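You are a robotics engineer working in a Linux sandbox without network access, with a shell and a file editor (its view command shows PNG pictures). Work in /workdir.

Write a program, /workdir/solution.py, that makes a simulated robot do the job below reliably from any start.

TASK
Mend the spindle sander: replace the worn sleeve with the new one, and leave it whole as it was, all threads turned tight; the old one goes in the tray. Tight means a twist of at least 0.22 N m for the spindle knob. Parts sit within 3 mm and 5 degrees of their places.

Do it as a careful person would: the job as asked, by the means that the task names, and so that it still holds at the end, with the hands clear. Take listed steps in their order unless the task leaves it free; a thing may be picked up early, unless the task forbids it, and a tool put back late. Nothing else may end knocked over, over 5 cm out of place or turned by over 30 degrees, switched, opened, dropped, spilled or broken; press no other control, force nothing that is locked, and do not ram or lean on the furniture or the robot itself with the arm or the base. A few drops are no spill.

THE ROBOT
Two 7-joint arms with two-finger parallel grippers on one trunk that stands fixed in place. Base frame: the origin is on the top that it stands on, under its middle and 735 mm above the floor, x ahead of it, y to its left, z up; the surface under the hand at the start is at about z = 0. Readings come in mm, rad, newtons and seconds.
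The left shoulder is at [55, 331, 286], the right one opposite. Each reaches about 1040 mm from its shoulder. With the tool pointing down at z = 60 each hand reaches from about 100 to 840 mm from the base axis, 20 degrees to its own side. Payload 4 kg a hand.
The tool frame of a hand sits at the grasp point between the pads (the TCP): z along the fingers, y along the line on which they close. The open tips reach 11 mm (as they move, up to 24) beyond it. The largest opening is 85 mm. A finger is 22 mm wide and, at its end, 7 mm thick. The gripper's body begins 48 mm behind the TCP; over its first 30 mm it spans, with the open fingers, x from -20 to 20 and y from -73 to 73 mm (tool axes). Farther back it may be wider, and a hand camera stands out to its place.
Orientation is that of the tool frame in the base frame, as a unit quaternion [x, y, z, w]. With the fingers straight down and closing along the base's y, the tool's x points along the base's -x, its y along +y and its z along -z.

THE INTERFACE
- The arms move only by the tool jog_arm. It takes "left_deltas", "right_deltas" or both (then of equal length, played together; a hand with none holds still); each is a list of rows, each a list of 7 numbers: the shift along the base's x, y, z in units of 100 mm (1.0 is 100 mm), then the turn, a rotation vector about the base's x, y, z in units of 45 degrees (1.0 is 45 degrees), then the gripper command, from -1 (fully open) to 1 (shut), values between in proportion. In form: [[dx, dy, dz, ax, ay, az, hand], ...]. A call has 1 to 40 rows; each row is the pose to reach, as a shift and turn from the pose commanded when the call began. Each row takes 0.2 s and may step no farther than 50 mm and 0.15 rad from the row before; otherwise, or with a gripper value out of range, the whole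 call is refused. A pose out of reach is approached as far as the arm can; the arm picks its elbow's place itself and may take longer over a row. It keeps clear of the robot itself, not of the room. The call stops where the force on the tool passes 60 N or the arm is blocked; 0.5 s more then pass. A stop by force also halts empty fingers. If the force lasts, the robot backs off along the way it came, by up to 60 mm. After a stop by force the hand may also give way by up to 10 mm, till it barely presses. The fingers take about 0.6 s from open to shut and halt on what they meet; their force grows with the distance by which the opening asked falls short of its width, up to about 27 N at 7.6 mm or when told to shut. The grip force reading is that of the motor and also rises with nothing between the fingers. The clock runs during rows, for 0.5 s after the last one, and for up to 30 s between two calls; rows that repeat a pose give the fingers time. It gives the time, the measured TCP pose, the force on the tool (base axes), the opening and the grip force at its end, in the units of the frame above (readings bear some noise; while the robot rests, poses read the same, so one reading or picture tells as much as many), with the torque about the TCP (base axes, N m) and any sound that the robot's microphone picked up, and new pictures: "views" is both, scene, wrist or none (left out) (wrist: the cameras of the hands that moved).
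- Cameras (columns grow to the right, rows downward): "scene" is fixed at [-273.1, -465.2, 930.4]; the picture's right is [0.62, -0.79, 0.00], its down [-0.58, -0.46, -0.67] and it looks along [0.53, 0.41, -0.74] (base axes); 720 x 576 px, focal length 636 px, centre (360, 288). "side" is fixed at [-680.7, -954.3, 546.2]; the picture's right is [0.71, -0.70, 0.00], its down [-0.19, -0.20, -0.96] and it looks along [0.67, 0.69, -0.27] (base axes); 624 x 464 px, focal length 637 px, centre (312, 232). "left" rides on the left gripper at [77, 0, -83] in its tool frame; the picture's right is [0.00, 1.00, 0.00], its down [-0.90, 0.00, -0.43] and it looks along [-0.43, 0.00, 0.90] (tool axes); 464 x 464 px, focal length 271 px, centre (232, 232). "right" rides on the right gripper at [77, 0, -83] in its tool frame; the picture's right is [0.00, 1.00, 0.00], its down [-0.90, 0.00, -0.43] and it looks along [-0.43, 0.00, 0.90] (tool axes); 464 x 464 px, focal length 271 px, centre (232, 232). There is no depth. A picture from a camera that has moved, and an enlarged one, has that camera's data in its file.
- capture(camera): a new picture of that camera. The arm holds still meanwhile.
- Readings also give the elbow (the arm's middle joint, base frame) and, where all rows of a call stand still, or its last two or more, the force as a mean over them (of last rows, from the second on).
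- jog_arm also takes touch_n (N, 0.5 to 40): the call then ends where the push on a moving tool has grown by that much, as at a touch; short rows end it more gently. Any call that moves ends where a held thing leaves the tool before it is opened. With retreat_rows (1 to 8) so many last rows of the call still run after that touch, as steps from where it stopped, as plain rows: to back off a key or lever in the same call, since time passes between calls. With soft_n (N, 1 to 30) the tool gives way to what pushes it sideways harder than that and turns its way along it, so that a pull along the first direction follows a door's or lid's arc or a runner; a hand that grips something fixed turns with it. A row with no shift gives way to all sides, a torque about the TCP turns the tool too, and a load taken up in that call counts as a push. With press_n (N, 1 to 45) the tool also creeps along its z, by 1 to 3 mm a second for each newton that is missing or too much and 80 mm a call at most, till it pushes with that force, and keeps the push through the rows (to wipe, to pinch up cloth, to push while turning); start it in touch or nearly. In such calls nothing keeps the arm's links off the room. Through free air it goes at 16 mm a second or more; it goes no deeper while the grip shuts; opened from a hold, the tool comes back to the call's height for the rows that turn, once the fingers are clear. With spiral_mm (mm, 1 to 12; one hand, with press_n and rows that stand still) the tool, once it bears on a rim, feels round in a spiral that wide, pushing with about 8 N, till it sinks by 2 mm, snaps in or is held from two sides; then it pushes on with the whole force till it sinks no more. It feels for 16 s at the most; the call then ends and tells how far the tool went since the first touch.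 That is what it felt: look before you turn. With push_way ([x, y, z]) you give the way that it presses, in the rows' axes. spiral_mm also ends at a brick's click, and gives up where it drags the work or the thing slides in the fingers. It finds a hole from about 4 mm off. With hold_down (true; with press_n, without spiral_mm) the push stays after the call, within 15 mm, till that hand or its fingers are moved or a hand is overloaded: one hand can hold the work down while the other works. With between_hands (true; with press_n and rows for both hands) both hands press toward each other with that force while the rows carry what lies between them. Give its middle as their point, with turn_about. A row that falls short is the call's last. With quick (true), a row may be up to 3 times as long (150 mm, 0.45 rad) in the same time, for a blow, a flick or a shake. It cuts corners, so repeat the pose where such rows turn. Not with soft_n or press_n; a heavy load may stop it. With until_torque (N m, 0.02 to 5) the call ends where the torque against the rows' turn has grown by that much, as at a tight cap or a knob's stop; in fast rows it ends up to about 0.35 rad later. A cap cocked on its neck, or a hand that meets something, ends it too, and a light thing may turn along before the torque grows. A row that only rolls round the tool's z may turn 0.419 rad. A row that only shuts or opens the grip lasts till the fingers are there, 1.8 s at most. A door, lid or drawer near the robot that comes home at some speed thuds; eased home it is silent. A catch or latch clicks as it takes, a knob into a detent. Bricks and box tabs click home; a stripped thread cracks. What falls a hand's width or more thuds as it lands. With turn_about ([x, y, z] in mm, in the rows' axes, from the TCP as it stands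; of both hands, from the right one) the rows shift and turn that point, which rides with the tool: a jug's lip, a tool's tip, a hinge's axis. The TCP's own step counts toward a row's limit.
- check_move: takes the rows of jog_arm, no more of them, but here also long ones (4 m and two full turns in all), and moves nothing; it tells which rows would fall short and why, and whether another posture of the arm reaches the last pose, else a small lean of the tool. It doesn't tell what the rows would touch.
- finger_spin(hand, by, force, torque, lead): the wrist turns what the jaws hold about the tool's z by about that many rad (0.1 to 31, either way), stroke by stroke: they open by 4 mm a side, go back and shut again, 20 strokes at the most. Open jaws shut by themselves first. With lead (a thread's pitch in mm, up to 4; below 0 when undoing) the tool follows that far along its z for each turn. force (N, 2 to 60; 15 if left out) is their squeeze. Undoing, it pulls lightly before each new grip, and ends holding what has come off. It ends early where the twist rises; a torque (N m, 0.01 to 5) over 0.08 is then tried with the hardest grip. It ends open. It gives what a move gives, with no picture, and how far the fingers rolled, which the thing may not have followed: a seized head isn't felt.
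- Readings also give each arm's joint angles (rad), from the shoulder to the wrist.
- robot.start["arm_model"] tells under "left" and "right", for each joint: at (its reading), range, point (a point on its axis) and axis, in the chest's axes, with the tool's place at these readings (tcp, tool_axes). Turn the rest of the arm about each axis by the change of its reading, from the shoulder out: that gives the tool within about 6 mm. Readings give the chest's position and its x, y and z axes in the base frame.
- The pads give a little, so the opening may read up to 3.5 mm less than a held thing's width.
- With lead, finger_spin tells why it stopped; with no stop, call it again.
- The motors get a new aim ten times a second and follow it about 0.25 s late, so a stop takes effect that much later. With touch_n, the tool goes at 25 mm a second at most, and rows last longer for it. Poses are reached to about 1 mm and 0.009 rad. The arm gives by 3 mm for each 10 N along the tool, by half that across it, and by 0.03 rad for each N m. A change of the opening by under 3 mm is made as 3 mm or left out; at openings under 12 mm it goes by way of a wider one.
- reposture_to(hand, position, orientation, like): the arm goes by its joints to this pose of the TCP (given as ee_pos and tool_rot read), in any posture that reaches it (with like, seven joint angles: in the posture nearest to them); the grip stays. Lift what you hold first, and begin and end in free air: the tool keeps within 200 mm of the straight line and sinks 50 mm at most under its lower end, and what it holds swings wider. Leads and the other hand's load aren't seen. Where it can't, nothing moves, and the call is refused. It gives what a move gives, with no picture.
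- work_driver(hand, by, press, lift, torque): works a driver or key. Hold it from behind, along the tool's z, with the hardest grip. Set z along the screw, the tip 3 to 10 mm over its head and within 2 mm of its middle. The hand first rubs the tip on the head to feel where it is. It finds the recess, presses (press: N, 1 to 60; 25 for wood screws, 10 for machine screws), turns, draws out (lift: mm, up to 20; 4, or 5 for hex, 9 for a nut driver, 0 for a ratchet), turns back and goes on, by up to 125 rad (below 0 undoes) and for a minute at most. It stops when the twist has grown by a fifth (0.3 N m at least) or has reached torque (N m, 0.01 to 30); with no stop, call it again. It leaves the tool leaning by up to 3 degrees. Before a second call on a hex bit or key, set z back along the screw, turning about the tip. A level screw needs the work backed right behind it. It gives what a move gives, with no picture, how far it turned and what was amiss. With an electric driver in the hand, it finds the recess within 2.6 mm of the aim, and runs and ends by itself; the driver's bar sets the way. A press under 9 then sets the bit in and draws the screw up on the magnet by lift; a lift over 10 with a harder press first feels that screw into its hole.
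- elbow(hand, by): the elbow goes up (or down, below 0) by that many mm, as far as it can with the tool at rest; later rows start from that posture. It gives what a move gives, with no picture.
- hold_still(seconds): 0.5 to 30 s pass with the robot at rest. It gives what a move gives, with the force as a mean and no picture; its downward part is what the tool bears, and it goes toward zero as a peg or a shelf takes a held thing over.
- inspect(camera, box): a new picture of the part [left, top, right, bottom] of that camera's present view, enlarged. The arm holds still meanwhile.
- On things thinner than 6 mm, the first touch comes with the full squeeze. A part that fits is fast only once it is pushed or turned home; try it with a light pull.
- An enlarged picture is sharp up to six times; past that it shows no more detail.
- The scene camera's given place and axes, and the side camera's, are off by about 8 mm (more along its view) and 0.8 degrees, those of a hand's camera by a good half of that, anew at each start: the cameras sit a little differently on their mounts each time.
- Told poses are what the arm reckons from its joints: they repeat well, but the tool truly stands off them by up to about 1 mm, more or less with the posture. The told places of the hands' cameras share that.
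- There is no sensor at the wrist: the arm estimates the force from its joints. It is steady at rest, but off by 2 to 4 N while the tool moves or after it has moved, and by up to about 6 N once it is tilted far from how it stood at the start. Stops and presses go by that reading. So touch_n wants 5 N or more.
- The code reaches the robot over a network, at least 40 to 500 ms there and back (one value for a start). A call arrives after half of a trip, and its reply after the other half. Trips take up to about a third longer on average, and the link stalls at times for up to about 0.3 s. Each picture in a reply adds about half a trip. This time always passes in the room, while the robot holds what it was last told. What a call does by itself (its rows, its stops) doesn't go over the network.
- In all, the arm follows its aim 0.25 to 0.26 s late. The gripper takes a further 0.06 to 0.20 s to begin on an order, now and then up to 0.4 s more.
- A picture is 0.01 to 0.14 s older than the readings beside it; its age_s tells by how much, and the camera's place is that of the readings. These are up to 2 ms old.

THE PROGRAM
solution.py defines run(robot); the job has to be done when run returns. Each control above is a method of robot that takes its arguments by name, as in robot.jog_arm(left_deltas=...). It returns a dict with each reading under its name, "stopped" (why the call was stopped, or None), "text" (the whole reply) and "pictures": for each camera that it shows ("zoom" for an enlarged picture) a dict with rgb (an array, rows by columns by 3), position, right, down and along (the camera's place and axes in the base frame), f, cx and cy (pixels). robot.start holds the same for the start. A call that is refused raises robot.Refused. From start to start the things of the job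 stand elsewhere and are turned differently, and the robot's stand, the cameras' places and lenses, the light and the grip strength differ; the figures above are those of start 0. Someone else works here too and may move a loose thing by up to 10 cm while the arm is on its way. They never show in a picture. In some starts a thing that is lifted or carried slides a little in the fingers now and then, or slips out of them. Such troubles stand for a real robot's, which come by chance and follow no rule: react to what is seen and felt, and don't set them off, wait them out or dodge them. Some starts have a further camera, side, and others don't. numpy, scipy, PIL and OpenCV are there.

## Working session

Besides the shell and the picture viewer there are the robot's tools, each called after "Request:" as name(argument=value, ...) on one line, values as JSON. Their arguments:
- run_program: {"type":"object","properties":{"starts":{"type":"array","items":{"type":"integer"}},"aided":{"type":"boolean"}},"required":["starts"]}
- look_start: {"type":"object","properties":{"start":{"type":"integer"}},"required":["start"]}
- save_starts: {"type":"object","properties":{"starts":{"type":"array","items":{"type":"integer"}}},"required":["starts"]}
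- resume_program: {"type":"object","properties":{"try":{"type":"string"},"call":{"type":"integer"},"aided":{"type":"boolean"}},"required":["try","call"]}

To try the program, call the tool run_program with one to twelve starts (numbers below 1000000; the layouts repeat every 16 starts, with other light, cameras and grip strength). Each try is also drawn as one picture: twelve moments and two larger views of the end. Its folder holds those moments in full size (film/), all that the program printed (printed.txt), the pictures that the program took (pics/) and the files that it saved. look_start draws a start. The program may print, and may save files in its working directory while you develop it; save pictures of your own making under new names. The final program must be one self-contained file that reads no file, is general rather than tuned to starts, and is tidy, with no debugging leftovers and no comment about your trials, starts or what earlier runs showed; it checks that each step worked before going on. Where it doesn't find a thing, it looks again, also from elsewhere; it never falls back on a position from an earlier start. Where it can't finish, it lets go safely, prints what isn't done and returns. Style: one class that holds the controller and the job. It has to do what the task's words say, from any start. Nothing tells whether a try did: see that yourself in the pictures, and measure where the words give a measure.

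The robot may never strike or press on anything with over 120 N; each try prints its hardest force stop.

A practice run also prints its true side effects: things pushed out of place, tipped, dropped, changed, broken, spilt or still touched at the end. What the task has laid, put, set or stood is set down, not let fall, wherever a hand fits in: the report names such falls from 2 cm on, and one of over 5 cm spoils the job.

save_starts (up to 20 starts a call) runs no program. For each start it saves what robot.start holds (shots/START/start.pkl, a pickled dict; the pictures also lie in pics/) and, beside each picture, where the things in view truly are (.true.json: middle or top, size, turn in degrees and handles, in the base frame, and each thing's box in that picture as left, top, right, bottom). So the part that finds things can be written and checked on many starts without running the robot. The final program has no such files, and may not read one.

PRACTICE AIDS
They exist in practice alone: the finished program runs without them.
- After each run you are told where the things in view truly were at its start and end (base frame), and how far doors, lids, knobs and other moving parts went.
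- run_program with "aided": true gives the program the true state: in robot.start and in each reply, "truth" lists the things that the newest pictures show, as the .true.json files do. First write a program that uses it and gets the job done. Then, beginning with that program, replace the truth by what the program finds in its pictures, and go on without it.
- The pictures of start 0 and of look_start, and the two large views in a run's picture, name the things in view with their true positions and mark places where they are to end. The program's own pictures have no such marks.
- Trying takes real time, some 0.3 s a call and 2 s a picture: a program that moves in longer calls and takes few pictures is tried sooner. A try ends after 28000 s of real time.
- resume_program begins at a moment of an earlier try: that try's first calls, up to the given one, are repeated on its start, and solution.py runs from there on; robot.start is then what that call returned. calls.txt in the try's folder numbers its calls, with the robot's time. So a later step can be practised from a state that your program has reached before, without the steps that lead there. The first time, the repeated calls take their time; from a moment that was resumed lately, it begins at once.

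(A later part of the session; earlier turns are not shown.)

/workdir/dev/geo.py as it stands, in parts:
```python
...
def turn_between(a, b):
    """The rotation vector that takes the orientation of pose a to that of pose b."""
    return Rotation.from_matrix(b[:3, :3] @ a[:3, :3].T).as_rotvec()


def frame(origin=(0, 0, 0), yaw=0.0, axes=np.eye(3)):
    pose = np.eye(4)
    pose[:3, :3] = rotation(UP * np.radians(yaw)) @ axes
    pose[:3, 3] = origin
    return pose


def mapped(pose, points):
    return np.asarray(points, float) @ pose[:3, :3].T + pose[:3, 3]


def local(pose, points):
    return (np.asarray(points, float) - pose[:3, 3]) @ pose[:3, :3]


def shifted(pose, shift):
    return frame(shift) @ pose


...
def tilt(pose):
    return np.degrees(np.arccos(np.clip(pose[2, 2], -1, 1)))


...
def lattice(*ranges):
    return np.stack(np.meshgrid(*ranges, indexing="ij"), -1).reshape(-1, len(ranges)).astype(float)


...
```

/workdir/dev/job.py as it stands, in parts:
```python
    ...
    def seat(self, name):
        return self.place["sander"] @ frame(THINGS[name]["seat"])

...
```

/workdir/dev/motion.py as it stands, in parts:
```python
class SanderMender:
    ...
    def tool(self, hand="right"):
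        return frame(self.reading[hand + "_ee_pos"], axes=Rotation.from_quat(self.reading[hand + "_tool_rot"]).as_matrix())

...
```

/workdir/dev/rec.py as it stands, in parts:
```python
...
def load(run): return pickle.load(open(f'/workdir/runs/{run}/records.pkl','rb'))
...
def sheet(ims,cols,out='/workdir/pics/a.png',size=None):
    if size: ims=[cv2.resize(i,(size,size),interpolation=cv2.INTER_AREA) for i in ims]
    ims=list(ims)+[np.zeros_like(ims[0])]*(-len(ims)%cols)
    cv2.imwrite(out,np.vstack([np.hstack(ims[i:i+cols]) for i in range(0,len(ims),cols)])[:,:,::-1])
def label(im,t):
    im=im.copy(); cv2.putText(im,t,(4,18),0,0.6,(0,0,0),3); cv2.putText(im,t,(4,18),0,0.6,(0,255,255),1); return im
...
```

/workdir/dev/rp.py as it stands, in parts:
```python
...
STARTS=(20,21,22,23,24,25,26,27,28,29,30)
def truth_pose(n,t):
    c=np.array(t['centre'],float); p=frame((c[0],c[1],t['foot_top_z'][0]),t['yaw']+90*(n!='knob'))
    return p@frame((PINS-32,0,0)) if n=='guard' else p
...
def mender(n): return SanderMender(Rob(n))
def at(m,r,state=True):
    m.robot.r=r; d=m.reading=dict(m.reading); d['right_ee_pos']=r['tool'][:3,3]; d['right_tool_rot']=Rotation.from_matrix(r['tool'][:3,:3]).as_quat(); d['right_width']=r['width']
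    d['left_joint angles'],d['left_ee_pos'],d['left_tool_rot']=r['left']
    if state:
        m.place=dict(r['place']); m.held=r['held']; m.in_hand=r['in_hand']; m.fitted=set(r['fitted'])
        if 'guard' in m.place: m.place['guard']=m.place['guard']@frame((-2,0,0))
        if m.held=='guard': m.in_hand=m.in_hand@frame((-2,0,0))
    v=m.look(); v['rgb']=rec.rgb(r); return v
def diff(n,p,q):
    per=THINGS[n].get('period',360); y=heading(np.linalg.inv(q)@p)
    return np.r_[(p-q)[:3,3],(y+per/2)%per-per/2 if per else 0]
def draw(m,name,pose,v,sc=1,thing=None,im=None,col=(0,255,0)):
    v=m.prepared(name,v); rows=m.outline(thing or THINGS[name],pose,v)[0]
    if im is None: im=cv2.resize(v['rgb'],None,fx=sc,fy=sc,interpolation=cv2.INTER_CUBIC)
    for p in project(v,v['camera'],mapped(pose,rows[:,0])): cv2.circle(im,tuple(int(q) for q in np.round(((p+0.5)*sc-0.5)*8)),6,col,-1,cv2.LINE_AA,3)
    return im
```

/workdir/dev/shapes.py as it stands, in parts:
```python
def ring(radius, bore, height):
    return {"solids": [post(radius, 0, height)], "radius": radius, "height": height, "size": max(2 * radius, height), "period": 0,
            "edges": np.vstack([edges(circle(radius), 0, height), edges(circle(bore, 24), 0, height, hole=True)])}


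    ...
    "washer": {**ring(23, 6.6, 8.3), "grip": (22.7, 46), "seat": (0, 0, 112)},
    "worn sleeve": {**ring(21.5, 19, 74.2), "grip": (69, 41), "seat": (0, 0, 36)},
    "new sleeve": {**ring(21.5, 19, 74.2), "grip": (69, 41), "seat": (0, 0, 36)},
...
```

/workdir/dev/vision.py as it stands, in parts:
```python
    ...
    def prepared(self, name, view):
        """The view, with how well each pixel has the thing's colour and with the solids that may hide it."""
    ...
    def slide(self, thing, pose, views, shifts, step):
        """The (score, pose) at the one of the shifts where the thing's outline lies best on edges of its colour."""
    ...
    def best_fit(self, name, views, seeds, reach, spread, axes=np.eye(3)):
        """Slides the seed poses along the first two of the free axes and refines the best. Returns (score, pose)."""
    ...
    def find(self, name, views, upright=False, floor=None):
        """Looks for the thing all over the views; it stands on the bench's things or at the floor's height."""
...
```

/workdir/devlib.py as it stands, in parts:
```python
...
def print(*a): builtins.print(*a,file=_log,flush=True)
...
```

View /workdir/pics/a.png

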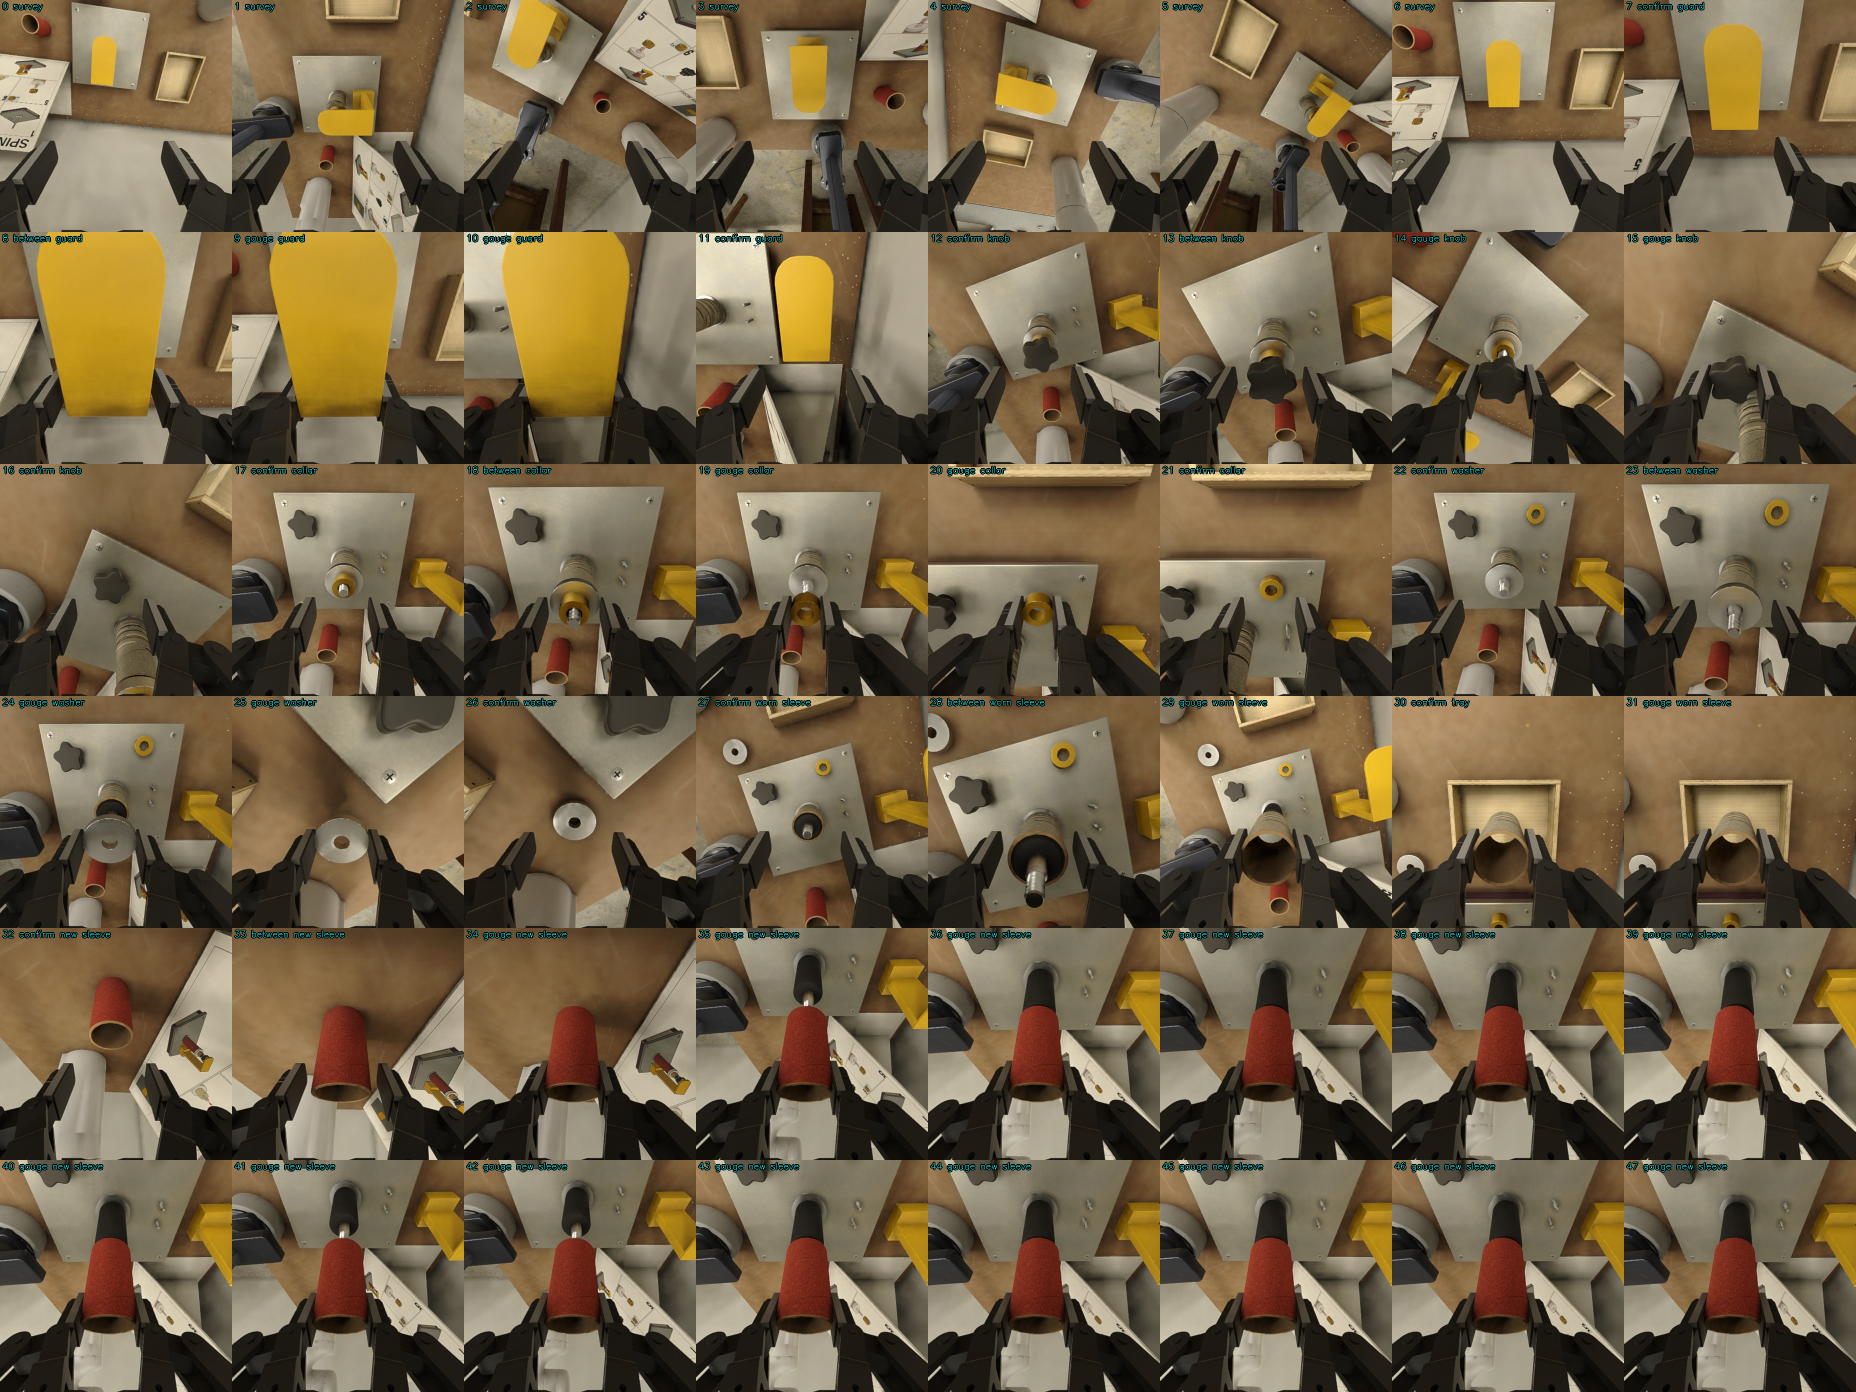

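```bash
cd /workdir/dev; cat > r2.py <<'E'
from rp import *
import collections
cal=pickle.load(open('cal2.pkl','rb')); rng=np.random.default_rng(0)
res=collections.defaultdict(list)
for s in STARTS:
    R=rec.load(f'018_start{s}'); m=mender(s); m.mount=cal[s][0]
    for i,r in enumerate(R):
        k,_,n=r['tag'].partition(' ')
        if k not in('confirm','between') or n not in r['truth']: continue
        v=at(m,r); T=truth_pose(n,r['truth'][n]); 
        if r['truth'][n]['tilt']>3: continue
        fitted=n in m.fitted
        if fitted:
            for o in m.fitted-{n}:
                if o!='guard': m.place.pop(o,None)
        pv=m.prepared(n,v); t0=time.time()
        seed=shifted(T,(*rng.uniform(-5,5,2),0))
        per=THINGS[n]['period']
        seeds=[seed@frame(yaw=y) for y in (np.arange(0,72,18)+rng.uniform(0,18) if n=='knob' else [rng.uniform(-4,4)])]
        sc,p=m.best_fit(n,[pv],seeds,9,(6,6,0,0,0,9*bool(per)))
        dt=time.time()-t0; d=diff(n,p,T)
        ab=[]
        for a in rng.uniform(0,6.28,3):
            off=np.array([np.cos(a),np.sin(a),0])*rng.uniform(20,60)
            ab.append(m.best_fit(n,[pv],[shifted(q,off) for q in seeds],9,(6,6,0,0,0,9*bool(per))))
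        ab=max([a for a,q in ab if np.linalg.norm((q-T)[:3,3])>4],default=0)
        res[k,n,fitted].append((sc,np.hypot(*d[:2]),abs(d[3]),ab,dt,s,i))
for k,a in sorted(res.items()):
    a=np.array(a); w=a[np.argmax(a[:,1])]; l=a[np.argmin(a[:,0])]
    print(k,len(a),f'score min {l[0]:.2f}({l[5]:.0f}/{l[6]:.0f}) med {np.median(a[:,0]):.2f} | err med {np.median(a[:,1]):.1f} max {w[1]:.1f}({w[5]:.0f}/{w[6]:.0f}) yaw {a[:,2].max():.1f} | absent med {np.median(a[:,3]):.2f} max {a[:,3].max():.2f} | {a[:,4].mean():.2f}s')
E
python3 r2.py
```

```text
('between', 'collar', False) 7 score min 0.78(24/41) med 0.81 | err med 0.8 max 1.4(24/41) yaw 0.0 | absent med 0.19 max 0.31 | 0.02s
('between', 'collar', True) 9 score min 0.70(23/18) med 0.74 | err med 0.7 max 1.0(25/18) yaw 0.0 | absent med 0.25 max 0.33 | 0.02s
('between', 'guard', False) 7 score min 0.43(27/64) med 0.75 | err med 1.0 max 3.0(27/64) yaw 2.2 | absent med 0.13 max 0.22 | 0.02s
('between', 'guard', True) 11 score min 0.57(24/8) med 0.70 | err med 0.6 max 1.7(24/8) yaw 0.9 | absent med 0.24 max 0.47 | 0.02s
('between', 'knob', False) 7 score min 0.64(25/65) med 0.71 | err med 0.6 max 1.4(24/45) yaw 0.8 | absent med 0.21 max 0.30 | 0.08s
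('between', 'knob', True) 11 score min 0.68(24/13) med 0.75 | err med 0.9 max 1.3(28/13) yaw 0.9 | absent med 0.27 max 0.34 | 0.09s
('between', 'new sleeve', False) 9 score min 0.67(26/33) med 0.71 | err med 0.6 max 2.0(21/33) yaw 0.0 | absent med 0.22 max 0.40 | 0.03s
('between', 'washer', False) 8 score min 0.77(22/37) med 0.82 | err med 0.5 max 0.9(30/47) yaw 0.0 | absent med 0.17 max 0.25 | 0.02s
('between', 'washer', True) 9 score min 0.53(21/23) med 0.62 | err med 0.7 max 1.4(24/23) yaw 0.0 | absent med 0.23 max 0.27 | 0.02s
('between', 'worn sleeve', True) 9 score min 0.52(21/28) med 0.71 | err med 0.6 max 1.0(25/33) yaw 0.0 | absent med 0.14 max 0.21 | 0.03s
('confirm', 'collar', False) 16 score min 0.75(26/21) med 0.83 | err med 0.8 max 1.6(21/21) yaw 0.0 | absent med 0.16 max 0.36 | 0.02s
('confirm', 'collar', True) 9 score min 0.67(26/17) med 0.76 | err med 0.7 max 1.2(24/17) yaw 0.0 | absent med 0.21 max 0.36 | 0.02s
('confirm', 'guard', False) 18 score min 0.68(22/11) med 0.75 | err med 0.8 max 1.5(21/11) yaw 0.6 | absent med 0.32 max 0.44 | 0.03s
('confirm', 'guard', True) 11 score min 0.67(24/7) med 0.74 | err med 0.5 max 1.7(24/7) yaw 0.7 | absent med 0.17 max 0.43 | 0.03s
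('confirm', 'knob', False) 16 score min 0.72(26/16) med 0.78 | err med 0.6 max 1.5(24/44) yaw 0.7 | absent med 0.25 max 0.44 | 0.08s
('confirm', 'knob', True) 11 score min 0.77(21/12) med 0.81 | err med 0.8 max 1.1(28/12) yaw 0.9 | absent med 0.27 max 0.34 | 0.08s
('confirm', 'new sleeve', False) 9 score min 0.70(24/32) med 0.74 | err med 0.7 max 1.4(21/32) yaw 0.0 | absent med 0.21 max 0.31 | 0.03s
('confirm', 'tray', False) 9 score min 0.63(22/30) med 0.73 | err med 0.8 max 1.6(26/30) yaw 0.6 | absent med 0.37 max 0.51 | 0.03s
('confirm', 'washer', False) 17 score min 0.77(22/26) med 0.84 | err med 0.5 max 0.9(30/46) yaw 0.0 | absent med 0.15 max 0.20 | 0.02s
('confirm', 'washer', True) 9 score min 0.67(23/22) med 0.73 | err med 0.8 max 1.1(21/22) yaw 0.0 | absent med 0.23 max 0.30 | 0.02s
('confirm', 'worn sleeve', True) 9 score min 0.63(24/27) med 0.82 | err med 0.5 max 1.5(21/27) yaw 0.0 | absent med 0.18 max 0.24 | 0.03s
```

```bash
cd /workdir/dev; cat > r3.py <<'E'
from rp import *
import collections
cal=pickle.load(open('cal2.pkl','rb')); rng=np.random.default_rng(0)
res=collections.defaultdict(list)
for s in STARTS:
    R=rec.load(f'018_start{s}'); m=mender(s); m.mount=cal[s][0]; cnt=collections.Counter()
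    for i,r in enumerate(R):
        k,_,n=r['tag'].partition(' ')
        if k!='gauge' or n not in r['truth']: continue
        cnt[n]+=1
        if cnt[n]>4: continue
        v=at(m,r); tool=v['tool']; P=tool@m.in_hand
        pv=m.prepared(n,v)
        c=mapped(P,(32-PINS if n=='guard' else 0,0,THINGS[n]['height']/2))
        tr=local(tool,r['truth'][n]['centre'])-local(tool,c)
        sc0=m.slide(THINGS[n],P,[pv],np.zeros((1,3)),0)[0]
        seed=shifted(P,tool[:3,:3]@(rng.uniform(-4,4),0,rng.uniform(-4,4)))
        sc,p=m.best_fit(n,[pv],[seed],9,(4,0.5,4,0,4,0),tool[:3,:3])
        c2=mapped(p,(32-PINS if n=='guard' else 0,0,THINGS[n]['height']/2))
        e=local(tool,c2)-local(tool,c); a=np.degrees(turn_between(P,p))@tool[:3,1]
        res[n].append((s,i,sc,sc0,*e,a,*tr))
for k,a in sorted(res.items()):
    a=np.array(a); print(k,len(a)); print('  mean',a[:,2:].mean(0),'\n  sd  ',a[:,2:].std(0),'\n  min ',a[:,2:].min(0),'\n  max ',a[:,2:].max(0))
E
python3 r3.py; grep -h -B3 -A2 "left the" /workdir/runs/018_start2[2358]/log.txt | cut -c1-220 | head -50
```

```text
collar 32
  mean [ 0.75  0.77 -0.67  0.13  0.29 -0.63  0.01 -0.06  0.12] 
  sd   [0.04 0.04 0.79 0.12 0.66 1.3  0.36 0.41 0.37] 
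  min  [ 0.65  0.68 -2.23 -0.08 -0.94 -2.92 -0.79 -0.86 -0.7 ] 
  max  [0.81 0.84 0.6  0.36 1.34 1.2  0.79 0.88 0.9 ]
guard 34
  mean [ 0.81  0.78 -0.1  -0.09 -0.43 -0.04 -0.1  -0.07 -0.26] 
  sd   [0.09 0.15 1.25 0.52 0.91 0.43 0.41 0.62 0.4 ] 
  min  [ 0.47  0.46 -1.73 -1.   -5.07 -0.68 -0.81 -1.3  -0.92] 
  max  [0.93 0.96 5.89 1.12 0.61 1.74 0.81 1.15 0.8 ]
knob 32
  mean [ 0.33  0.41  3.94 -0.08 -3.67  1.04  0.04  0.1  -0.02] 
  sd   [0.04 0.04 4.54 0.3  4.39 1.46 1.   0.46 0.53] 
  min  [ 0.25  0.26 -5.52 -0.53 -8.37 -1.7  -1.07 -1.03 -1.29] 
  max  [ 0.44  0.47 11.51  0.62  7.72  3.91  4.72  1.45  1.  ]
new sleeve 29
  mean [ 0.6   0.61 -2.22  0.08  2.38 -0.26 -1.01 -0.11  3.4 ] 
  sd   [ 0.09  0.09  1.41  0.19  2.68  0.49  5.25  0.42 18.51] 
  min  [  0.2    0.24  -5.04  -0.26  -0.39  -1.37 -28.69  -1.04  -0.55] 
  max  [  0.71   0.71  -0.2    0.68   9.53   1.     0.73   0.69 101.33]
washer 32
  mean [ 0.79  0.79 -0.68  0.13  0.43 -1.38 -0.01  0.01 -0.02] 
  sd   [0.06 0.08 0.61 0.14 0.37 0.48 0.66 0.3  0.42] 
  min  [ 0.7   0.57 -1.91 -0.14 -0.47 -2.4  -1.82 -0.59 -1.45] 
  max  [0.89 0.91 0.12 0.38 1.3  0.22 1.14 0.75 0.55]
worn sleeve 18
  mean [ 0.67  0.65 -0.45  0.07  0.28 -0.12  0.45  0.    0.22] 
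  sd   [0.06 0.07 1.16 0.18 1.56 0.23 0.29 0.41 0.37] 
  min  [ 0.54  0.54 -1.99 -0.29 -4.34 -0.54  0.01 -0.72 -0.43] 
  max  [0.82 0.81 2.45 0.43 1.37 0.43 1.14 0.61 0.9 ]
  178 jog2 t=386.5 p=[240.3, 201.9, 57.8] y=-97 l=0.2 F=[0.5, -0.1, 0.5] Tz=-0.02 w=26.0 el=[158 -29 563] q7=0.26
  179 jog3 t=388.0 p=[240.4, 201.3, 81.9] y=-97 l=0.3 F=[0.6, -0.2, -1.5] Tz=-0.16 w=26.0 el=[156 -38 574] q7=0.25
FIT collar
  181 jog11 t=390.6 p=[240.0, 201.4, 185.3] y=-97 l=0.2 F=[1.4, 0.4, -1.6] Tz=-0.03 w=0.0 el=[146 -75 609] q7=0.24 stopped in row 6 (right hand): the held thing left the tool; the commanded pose is now the measured one
INTERRUPTED in fit the collar left the fingers
RECOVER collar
  182 jog2 t=392.2 p=[240.0, 201.4, 185.2] y=-97 l=0.3 F=[1.5, 0.3, -1.5] Tz=-0.04 w=44.8 el=[146 -74 609] q7=0.24
--
  120 jog2 t=255.4 p=[186.1, 133.0, 134.7] y=-97 l=0.4 F=[-0.4, 0.5, 0.7] Tz=0.06 w=46.1 el=[ 107 -101  636] q7=0.22
  121 jog4 t=257.1 p=[185.6, 132.6, 181.7] y=-97 l=0.4 F=[-1.9, -0.4, -1.0] Tz=-0.07 w=46.1 el=[ 103 -124  650] q7=0.21
SET_ASIDE washer
  123 jog17 t=261.9 p=[363.8, 232.1, 48.1] y=-52 l=0.2 F=[-0.9, -0.3, -0.5] Tz=0.21 w=0.0 el=[239 -17 503] q7=1.14 stopped in row 17 (right hand): the held thing left the tool; the commanded pose is now the measured one
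INTERRUPTED in set_aside the washer left the fingers
RECOVER washer
  124 jog2 t=263.7 p=[363.7, 232.1, 47.9] y=-52 l=0.2 F=[-1.3, -0.4, -1.0] Tz=0.21 w=65.3 el=[239 -17 503] q7=1.14
```

```bash
cd /workdir/dev; cat > r4.py <<'E'
from rp import *
cal=pickle.load(open('cal2.pkl','rb')); ims=[]
for s in (21,24,26,30):
    R=rec.load(f'018_start{s}'); m=mender(s); m.mount=cal[s][0]
    for n in ('new sleeve','worn sleeve','knob'):
        r=[r for r in R if r['tag']=='gauge '+n][1]
        v=at(m,r); P=v['tool']@m.in_hand
        if n=='knob': P=P@frame(yaw=-90)
        im=draw(m,n,P,v,2)
        ims.append(im[380:860,224:704])
rec.sheet([ims[i*3+j] for j in range(3) for i in range(4)],4)
E
python3 r4.py
```

```text
(no output)
```

View /workdir/pics/a.png

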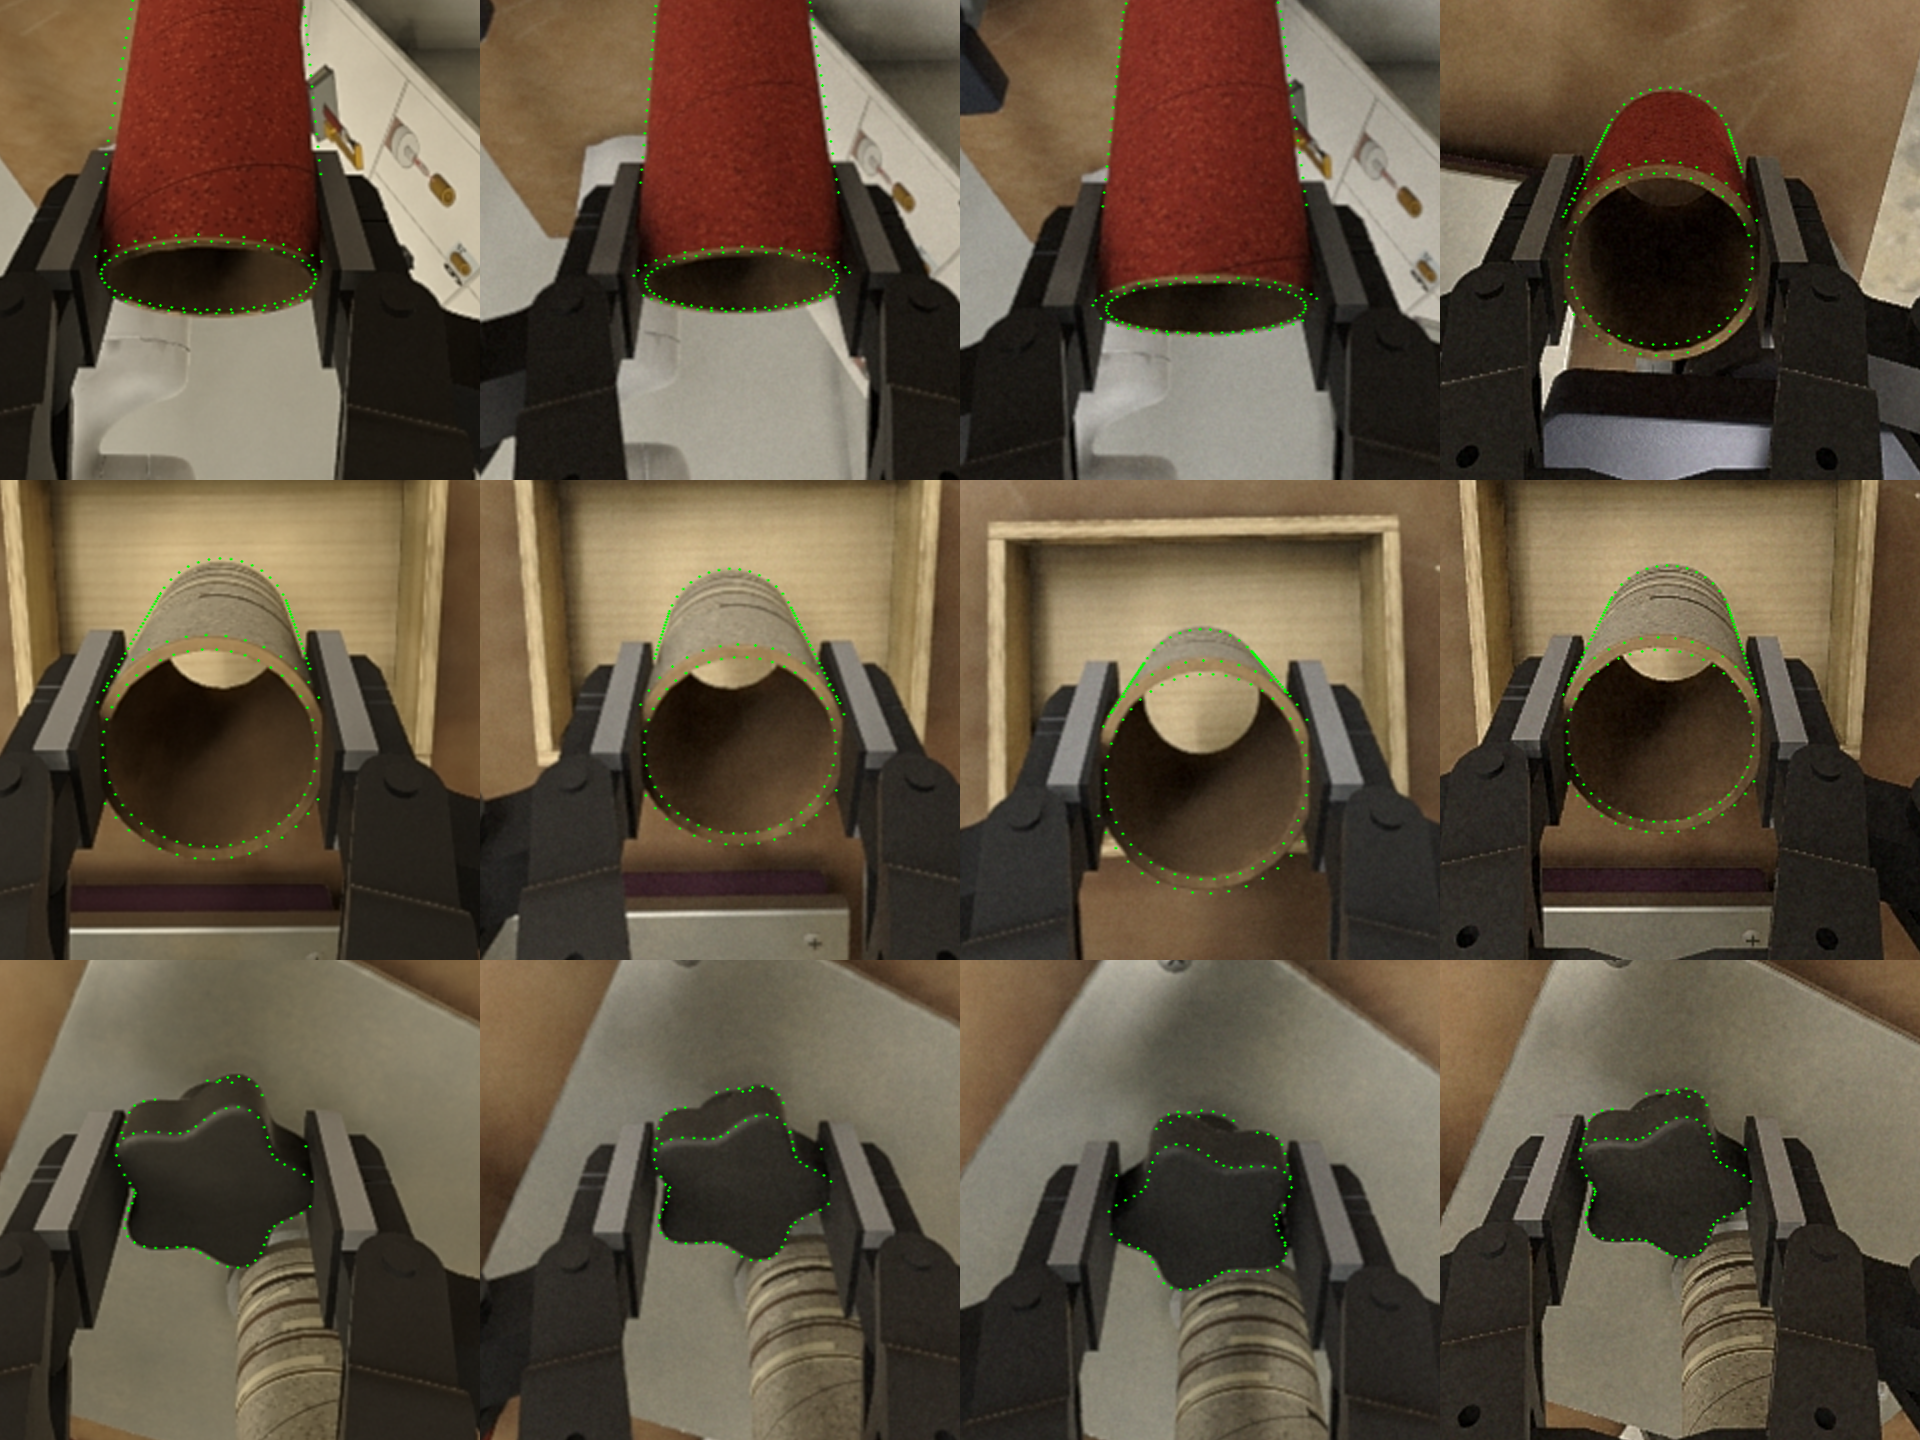

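```bash
cd /workdir/dev; cat > r3.py <<'E'
from rp import *
import collections
cal=pickle.load(open('cal2.pkl','rb'))
RR={s:rec.load(f'018_start{s}') for s in STARTS}
def go(names):
  res=collections.defaultdict(list); rng=np.random.default_rng(0)
  for s in STARTS:
    R=RR[s]; m=mender(s); m.mount=cal[s][0]; cnt=collections.Counter()
    for i,r in enumerate(R):
        k,_,n=r['tag'].partition(' ')
        if k!='gauge' or n not in r['truth'] or n not in names: continue
        cnt[n]+=1
        if cnt[n]>4: continue
        v=at(m,r); tool=v['tool']; P=tool@m.in_hand
        if n=='knob': P=P@frame(yaw=-90)
        pv=m.prepared(n,v)
        c=mapped(P,(32-PINS if n=='guard' else 0,0,THINGS[n]['height']/2))
        tr=local(tool,r['truth'][n]['centre'])-local(tool,c)
        if np.abs(tr).max()>3: continue
        seed=shifted(P,tool[:3,:3]@(rng.uniform(-4,4),0,rng.uniform(-4,4)))
        sc,p=m.best_fit(n,[pv],[seed],9,(4,0.5,4,0,4,9*(n=='knob')),tool[:3,:3])
        c2=mapped(p,(32-PINS if n=='guard' else 0,0,THINGS[n]['height']/2))
        e=local(tool,c2)-local(tool,c); a=np.degrees(turn_between(P,p))@tool[:3,1]
        res[n].append((s,i,sc,*e,a))
  for k,a in sorted(res.items()):
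    a=np.array(a); print(k,len(a),' mean',a[:,2:].mean(0),'sd',a[:,2:].std(0),'min',a[:,2:].min(0),'max',a[:,2:].max(0))
go(['knob','guard','collar','washer'])
for R_,b in ((21.5,19),(21.2,19),(21,19),(21,18.7),(20.8,18.7)):
    print(R_,b)
    for n in('new sleeve','worn sleeve'): THINGS[n].update(ring(R_,b,74.2))
    go(['new sleeve','worn sleeve'])
E
python3 r3.py
```

```text
collar 32  mean [ 0.75 -0.66  0.13  0.26 -0.6 ] sd [0.05 0.76 0.13 0.63 1.3 ] min [ 0.63 -2.21 -0.08 -0.87 -2.87] max [0.82 0.42 0.37 1.31 1.2 ]
guard 34  mean [ 0.8   0.11 -0.14 -0.58 -0.02] sd [0.11 1.63 0.46 1.18 0.38] min [ 0.49 -1.73 -1.01 -5.37 -0.68] max [0.92 6.23 0.9  0.62 1.19]
knob 31  mean [ 0.7   0.27  0.2  -0.27  0.43] sd [0.05 0.8  0.2  0.74 0.68] min [ 0.56 -1.36 -0.13 -1.7  -1.17] max [0.78 2.14 0.67 0.98 2.75]
washer 32  mean [ 0.78 -0.7   0.12  0.44 -1.38] sd [0.05 0.6  0.13 0.35 0.51] min [ 0.69 -1.81 -0.14 -0.45 -2.57] max [0.87 0.19 0.39 1.23 0.35]
21.5 19
new sleeve 28  mean [ 0.61 -2.06  0.07  2.2  -0.22] sd [0.07 1.4  0.18 2.67 0.48] min [ 0.41 -5.19 -0.26 -0.4  -1.29] max [ 0.71 -0.17  0.55 10.84  0.98]
worn sleeve 18  mean [ 0.65 -0.12  0.08 -0.33 -0.22] sd [0.08 1.45 0.18 2.21 0.26] min [ 0.51 -1.94 -0.18 -4.96 -0.71] max [0.82 2.69 0.42 1.33 0.5 ]
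21.2 19
new sleeve 28  mean [ 0.62 -1.3   0.11  1.42 -0.18] sd [0.05 1.1  0.2  2.37 0.49] min [ 0.5  -3.77 -0.23 -0.86 -0.97] max [0.72 0.45 0.63 9.91 1.23]
worn sleeve 18  mean [ 0.66  0.28  0.08 -0.32  0.06] sd [0.06 1.07 0.21 1.3  0.19] min [ 0.54 -1.2  -0.32 -4.16 -0.4 ] max [0.8  3.12 0.48 0.63 0.29]
21 19
new sleeve 28  mean [ 0.62 -0.67  0.12  0.86 -0.28] sd [0.05 0.98 0.18 2.24 0.53] min [ 0.52 -2.9  -0.21 -1.22 -1.91] max [0.7  0.88 0.47 9.46 0.38]
worn sleeve 18  mean [ 0.63  1.05  0.1  -1.27  0.1 ] sd [0.05 1.28 0.21 1.84 0.21] min [ 0.54 -0.78 -0.27 -5.3  -0.35] max [0.74 3.27 0.49 0.29 0.4 ]
21 18.7
new sleeve 28  mean [ 0.64 -0.8   0.09  1.13 -0.33] sd [0.06 1.53 0.18 3.21 0.48] min [ 0.52 -5.2  -0.21 -1.5  -1.3 ] max [ 0.72  1.25  0.48 11.08  1.  ]
worn sleeve 18  mean [ 0.67  1.42  0.11 -1.86 -0.13] sd [0.06 1.45 0.19 2.05 0.24] min [ 0.56 -0.52 -0.19 -6.31 -0.54] max [ 0.83  4.2   0.5  -0.18  0.25]
20.8 18.7
new sleeve 28  mean [ 0.65 -0.12  0.11  0.15 -0.36] sd [0.05 1.18 0.17 2.35 0.49] min [ 0.54 -2.87 -0.23 -1.88 -1.24] max [0.72 1.66 0.43 7.38 0.91]
worn sleeve 18  mean [ 0.65  1.72  0.11 -1.95 -0.  ] sd [0.06 1.25 0.21 1.65 0.22] min [ 0.54 -0.02 -0.24 -6.09 -0.49] max [ 0.77  4.31  0.51 -0.61  0.3 ]
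```

```bash
cd /workdir/dev; sed -i 's/ring(21.5, 19, 74.2)/ring(21.2, 19, 74.2)/' shapes.py; cat > r5.py <<'E'
from rp import *
cal=pickle.load(open('cal2.pkl','rb')); ims=[]
for s in STARTS:
    R=rec.load(f'018_start{s}'); m=mender(s); m.mount,S=cal[s]
    rs=[r for r in R if r['tag']=='survey']; T={}
    for r in R[:8]: T.update(r['truth'])
    V=[at(m,r,False) for r in rs]; m.place['sander']=S
    for n in m.fitted: m.place[n]=m.seat(n)
    t0=time.time(); pv=[m.prepared('leaflet',v) for v in V]
    seeds=[S@frame(p) for p in lattice(np.arange(-60,200,80),np.arange(-480,481,80),[0]) if abs(p[1])>200]
    sc,p=m.best_fit('leaflet',pv,seeds,44,(9,9,0,0,0,3))
    P=truth_pose('leaflet',T['leaflet'])
    print(s,f'{sc:.2f}',diff('leaflet',p,P),local(S,P[:3,3]),diff('leaflet',P,S)[3].round(1),f'{time.time()-t0:.1f}s')
    if s in(20,21): ims+=[draw(m,'leaflet',p,V[i]) for i in(0,1,2,3)]
rec.sheet(ims,4)
E
python3 r5.py
```

```text
20 0.53 [-2.14 -2.28  0.   -0.13] [ 132.31 -344.3     0.  ] 1.6 1.0s
21 0.54 [-1.54 -2.49  0.   -0.48] [ 142.53 -329.51    0.  ] 0.6 0.8s
22 0.51 [-1.54 -1.21  0.    0.14] [ 135.06 -328.65    0.  ] 1.6 0.9s
23 0.55 [-1.71 -0.95  0.    0.07] [ 138.28 -331.47    0.  ] 0.5 0.8s
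24 0.53 [-0.79 -2.4   0.    0.26] [ 133.57 -341.31    0.  ] 0.6 0.8s
25 0.56 [-0.52 -1.57  0.   -0.32] [ 122.62 -349.41    0.  ] 0.5 1.1s
26 0.55 [ 0.13 -0.44  0.    0.56] [ 144.92 -340.91    0.  ] -0.6 0.8s
27 0.57 [-1.13 -1.62  0.    0.41] [ 146.25 -339.37    0.  ] -0.3 1.0s
28 0.53 [-1.66 -0.36  0.   -0.12] [ 132.73 -338.81    0.  ] 3.5 1.2s
29 0.55 [-1.41 -1.72  0.   -0.69] [ 134.59 -338.02    0.  ] -2.2 1.2s
30 0.54 [-1.42 -1.19  0.    0.09] [ 130.38 -342.84    0.  ] 3.6 1.3s
```

View /workdir/pics/a.png

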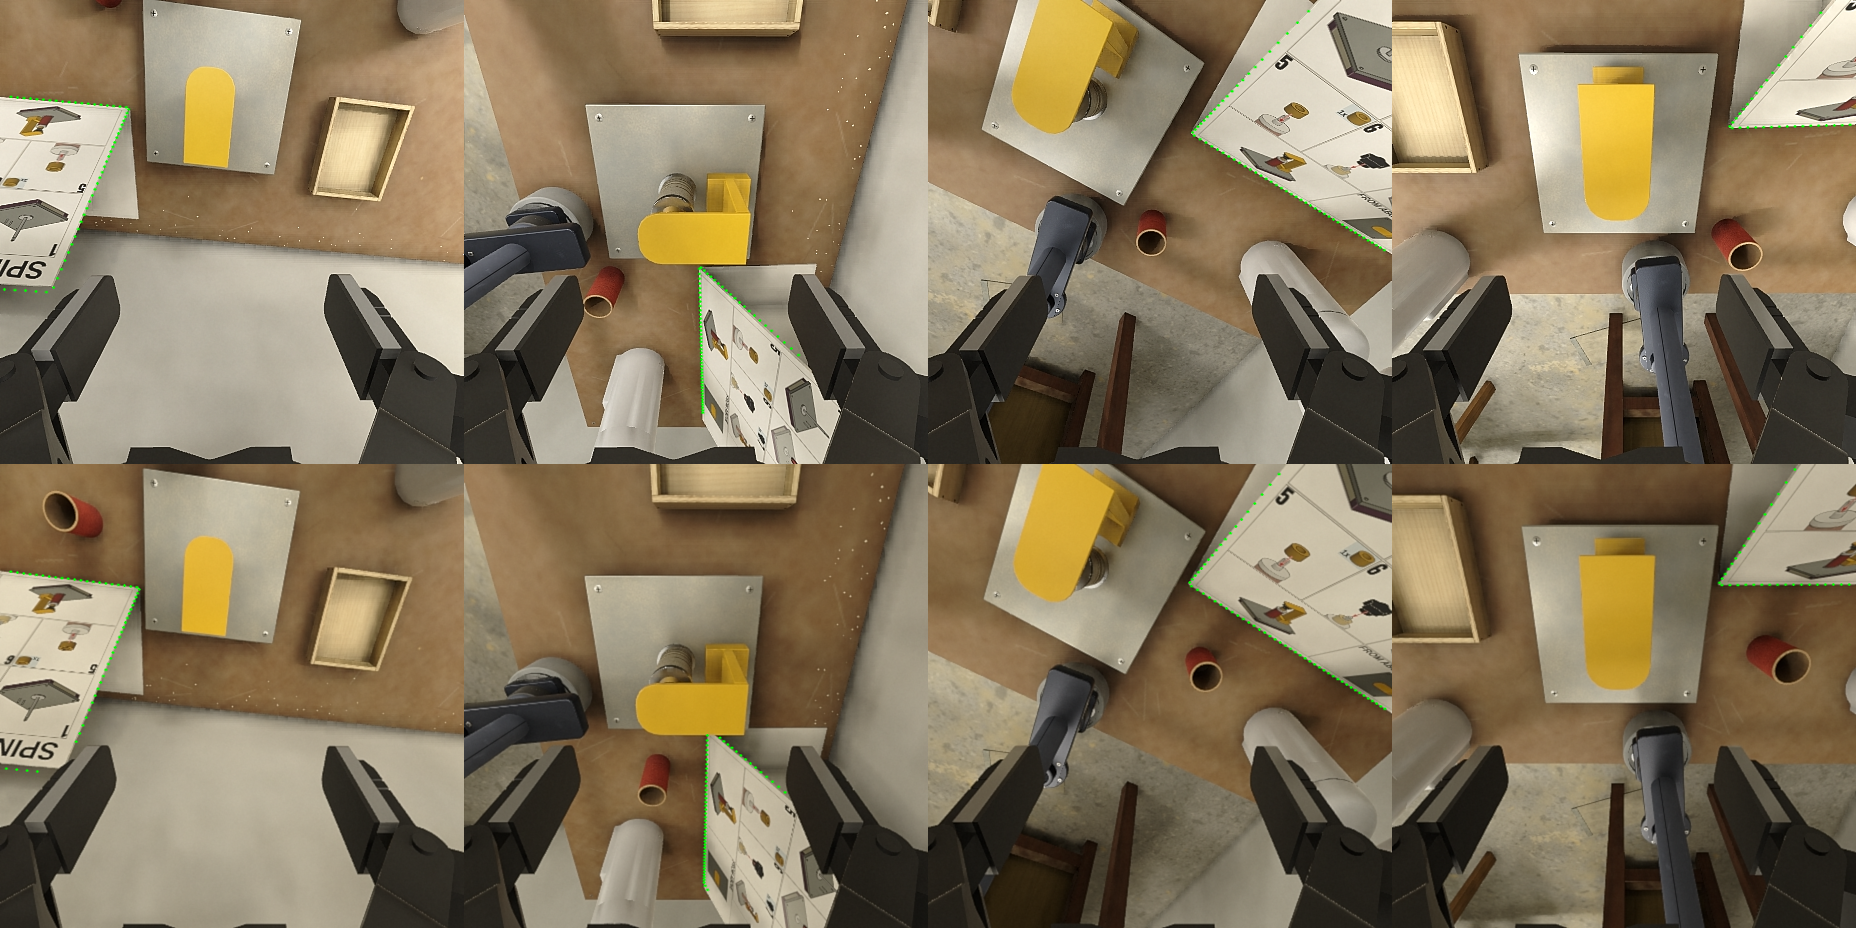

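```bash
cd /workdir/dev; cat > r6.py <<'E'
from rp import *
cal=pickle.load(open('cal2.pkl','rb')); ims=[]
for s in STARTS:
    R=rec.load(f'018_start{s}'); m=mender(s); m.mount,S=cal[s]
    for i,r in enumerate(R):
        k,_,n=r['tag'].partition(' ')
        if k not in('search','fallen'): continue
        v=at(m,r); m.place.pop(n,None); t0=time.time()
        sc,p=m.find(n,[v]); t=r['truth'].get(n)
        c=None if p is None else mapped(p,(32-PINS if n=='guard' else 0,0,THINGS[n]['height']/2))
        print(s,i,r['tag'],f'{sc:.2f}',c,None if p is None else round(tilt(p)),'truth',t and (t['centre'],t['tilt']),f'{time.time()-t0:.1f}s')
        ims.append(rec.label(draw(m,n,p,v) if p is not None else v['rgb'],f'{s} {i} {n} {sc:.2f}'))
rec.sheet(ims,5,size=380)
E
python3 r6.py
```

```text
22 43 search collar 0.91 [173.04 205.76  39.1 ] 0 truth ([173.0, 205.0, 39.0], 180) 0.3s
22 44 search collar 0.71 [425.62 150.55  12.8 ] 90 truth ([173.0, 205.0, 39.0], 180) 0.5s
23 53 search guard 0.41 [348.26 142.53  68.5 ] 180 truth ([359.0, 164.0, 24.0], 64) 2.0s
23 54 search guard 0.70 [358.79 162.53  24.15] 64 truth ([359.0, 164.0, 24.0], 64) 2.6s
23 55 fallen guard 0.76 [358.79 162.62  24.15] 64 truth ([359.0, 164.0, 24.0], 64) 2.7s
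23 56 fallen guard 0.69 [358.86 162.81  24.15] 64 truth ([359.0, 164.0, 24.0], 64) 2.4s
25 25 search washer 0.86 [364.12 231.32   4.15] 0 truth ([364.0, 231.0, 4.0], 0) 0.1s
25 26 search washer 0.83 [364.86 231.15   4.15] 0 truth ([364.0, 231.0, 4.0], 0) 0.4s
29 15 search knob 0.78 [41.85 51.59 16.42] 55 truth ([42.0, 52.0, 16.0], 54) 1.7s
29 16 search knob 0.43 [ 415.73 -135.01   16.42] 55 truth ([42.0, 52.0, 16.0], 54) 2.1s
29 17 fallen knob 0.77 [41.87 51.43 16.42] 55 truth ([42.0, 52.0, 16.0], 54) 1.8s
29 18 fallen knob 0.74 [42.14 51.26 16.42] 55 truth ([42.0, 52.0, 16.0], 54) 2.1s
29 19 fallen knob 0.74 [42.4  51.53 16.42] 55 truth ([42.0, 52.0, 16.0], 54) 2.1s
30 61 search guard 0.77 [334.68  15.83  68.5 ] 0 truth ([334.0, 15.0, 69.0], 0) 2.6s
30 62 search guard 0.77 [335.13  15.4   68.5 ] 0 truth ([334.0, 15.0, 69.0], 0) 3.2s
```

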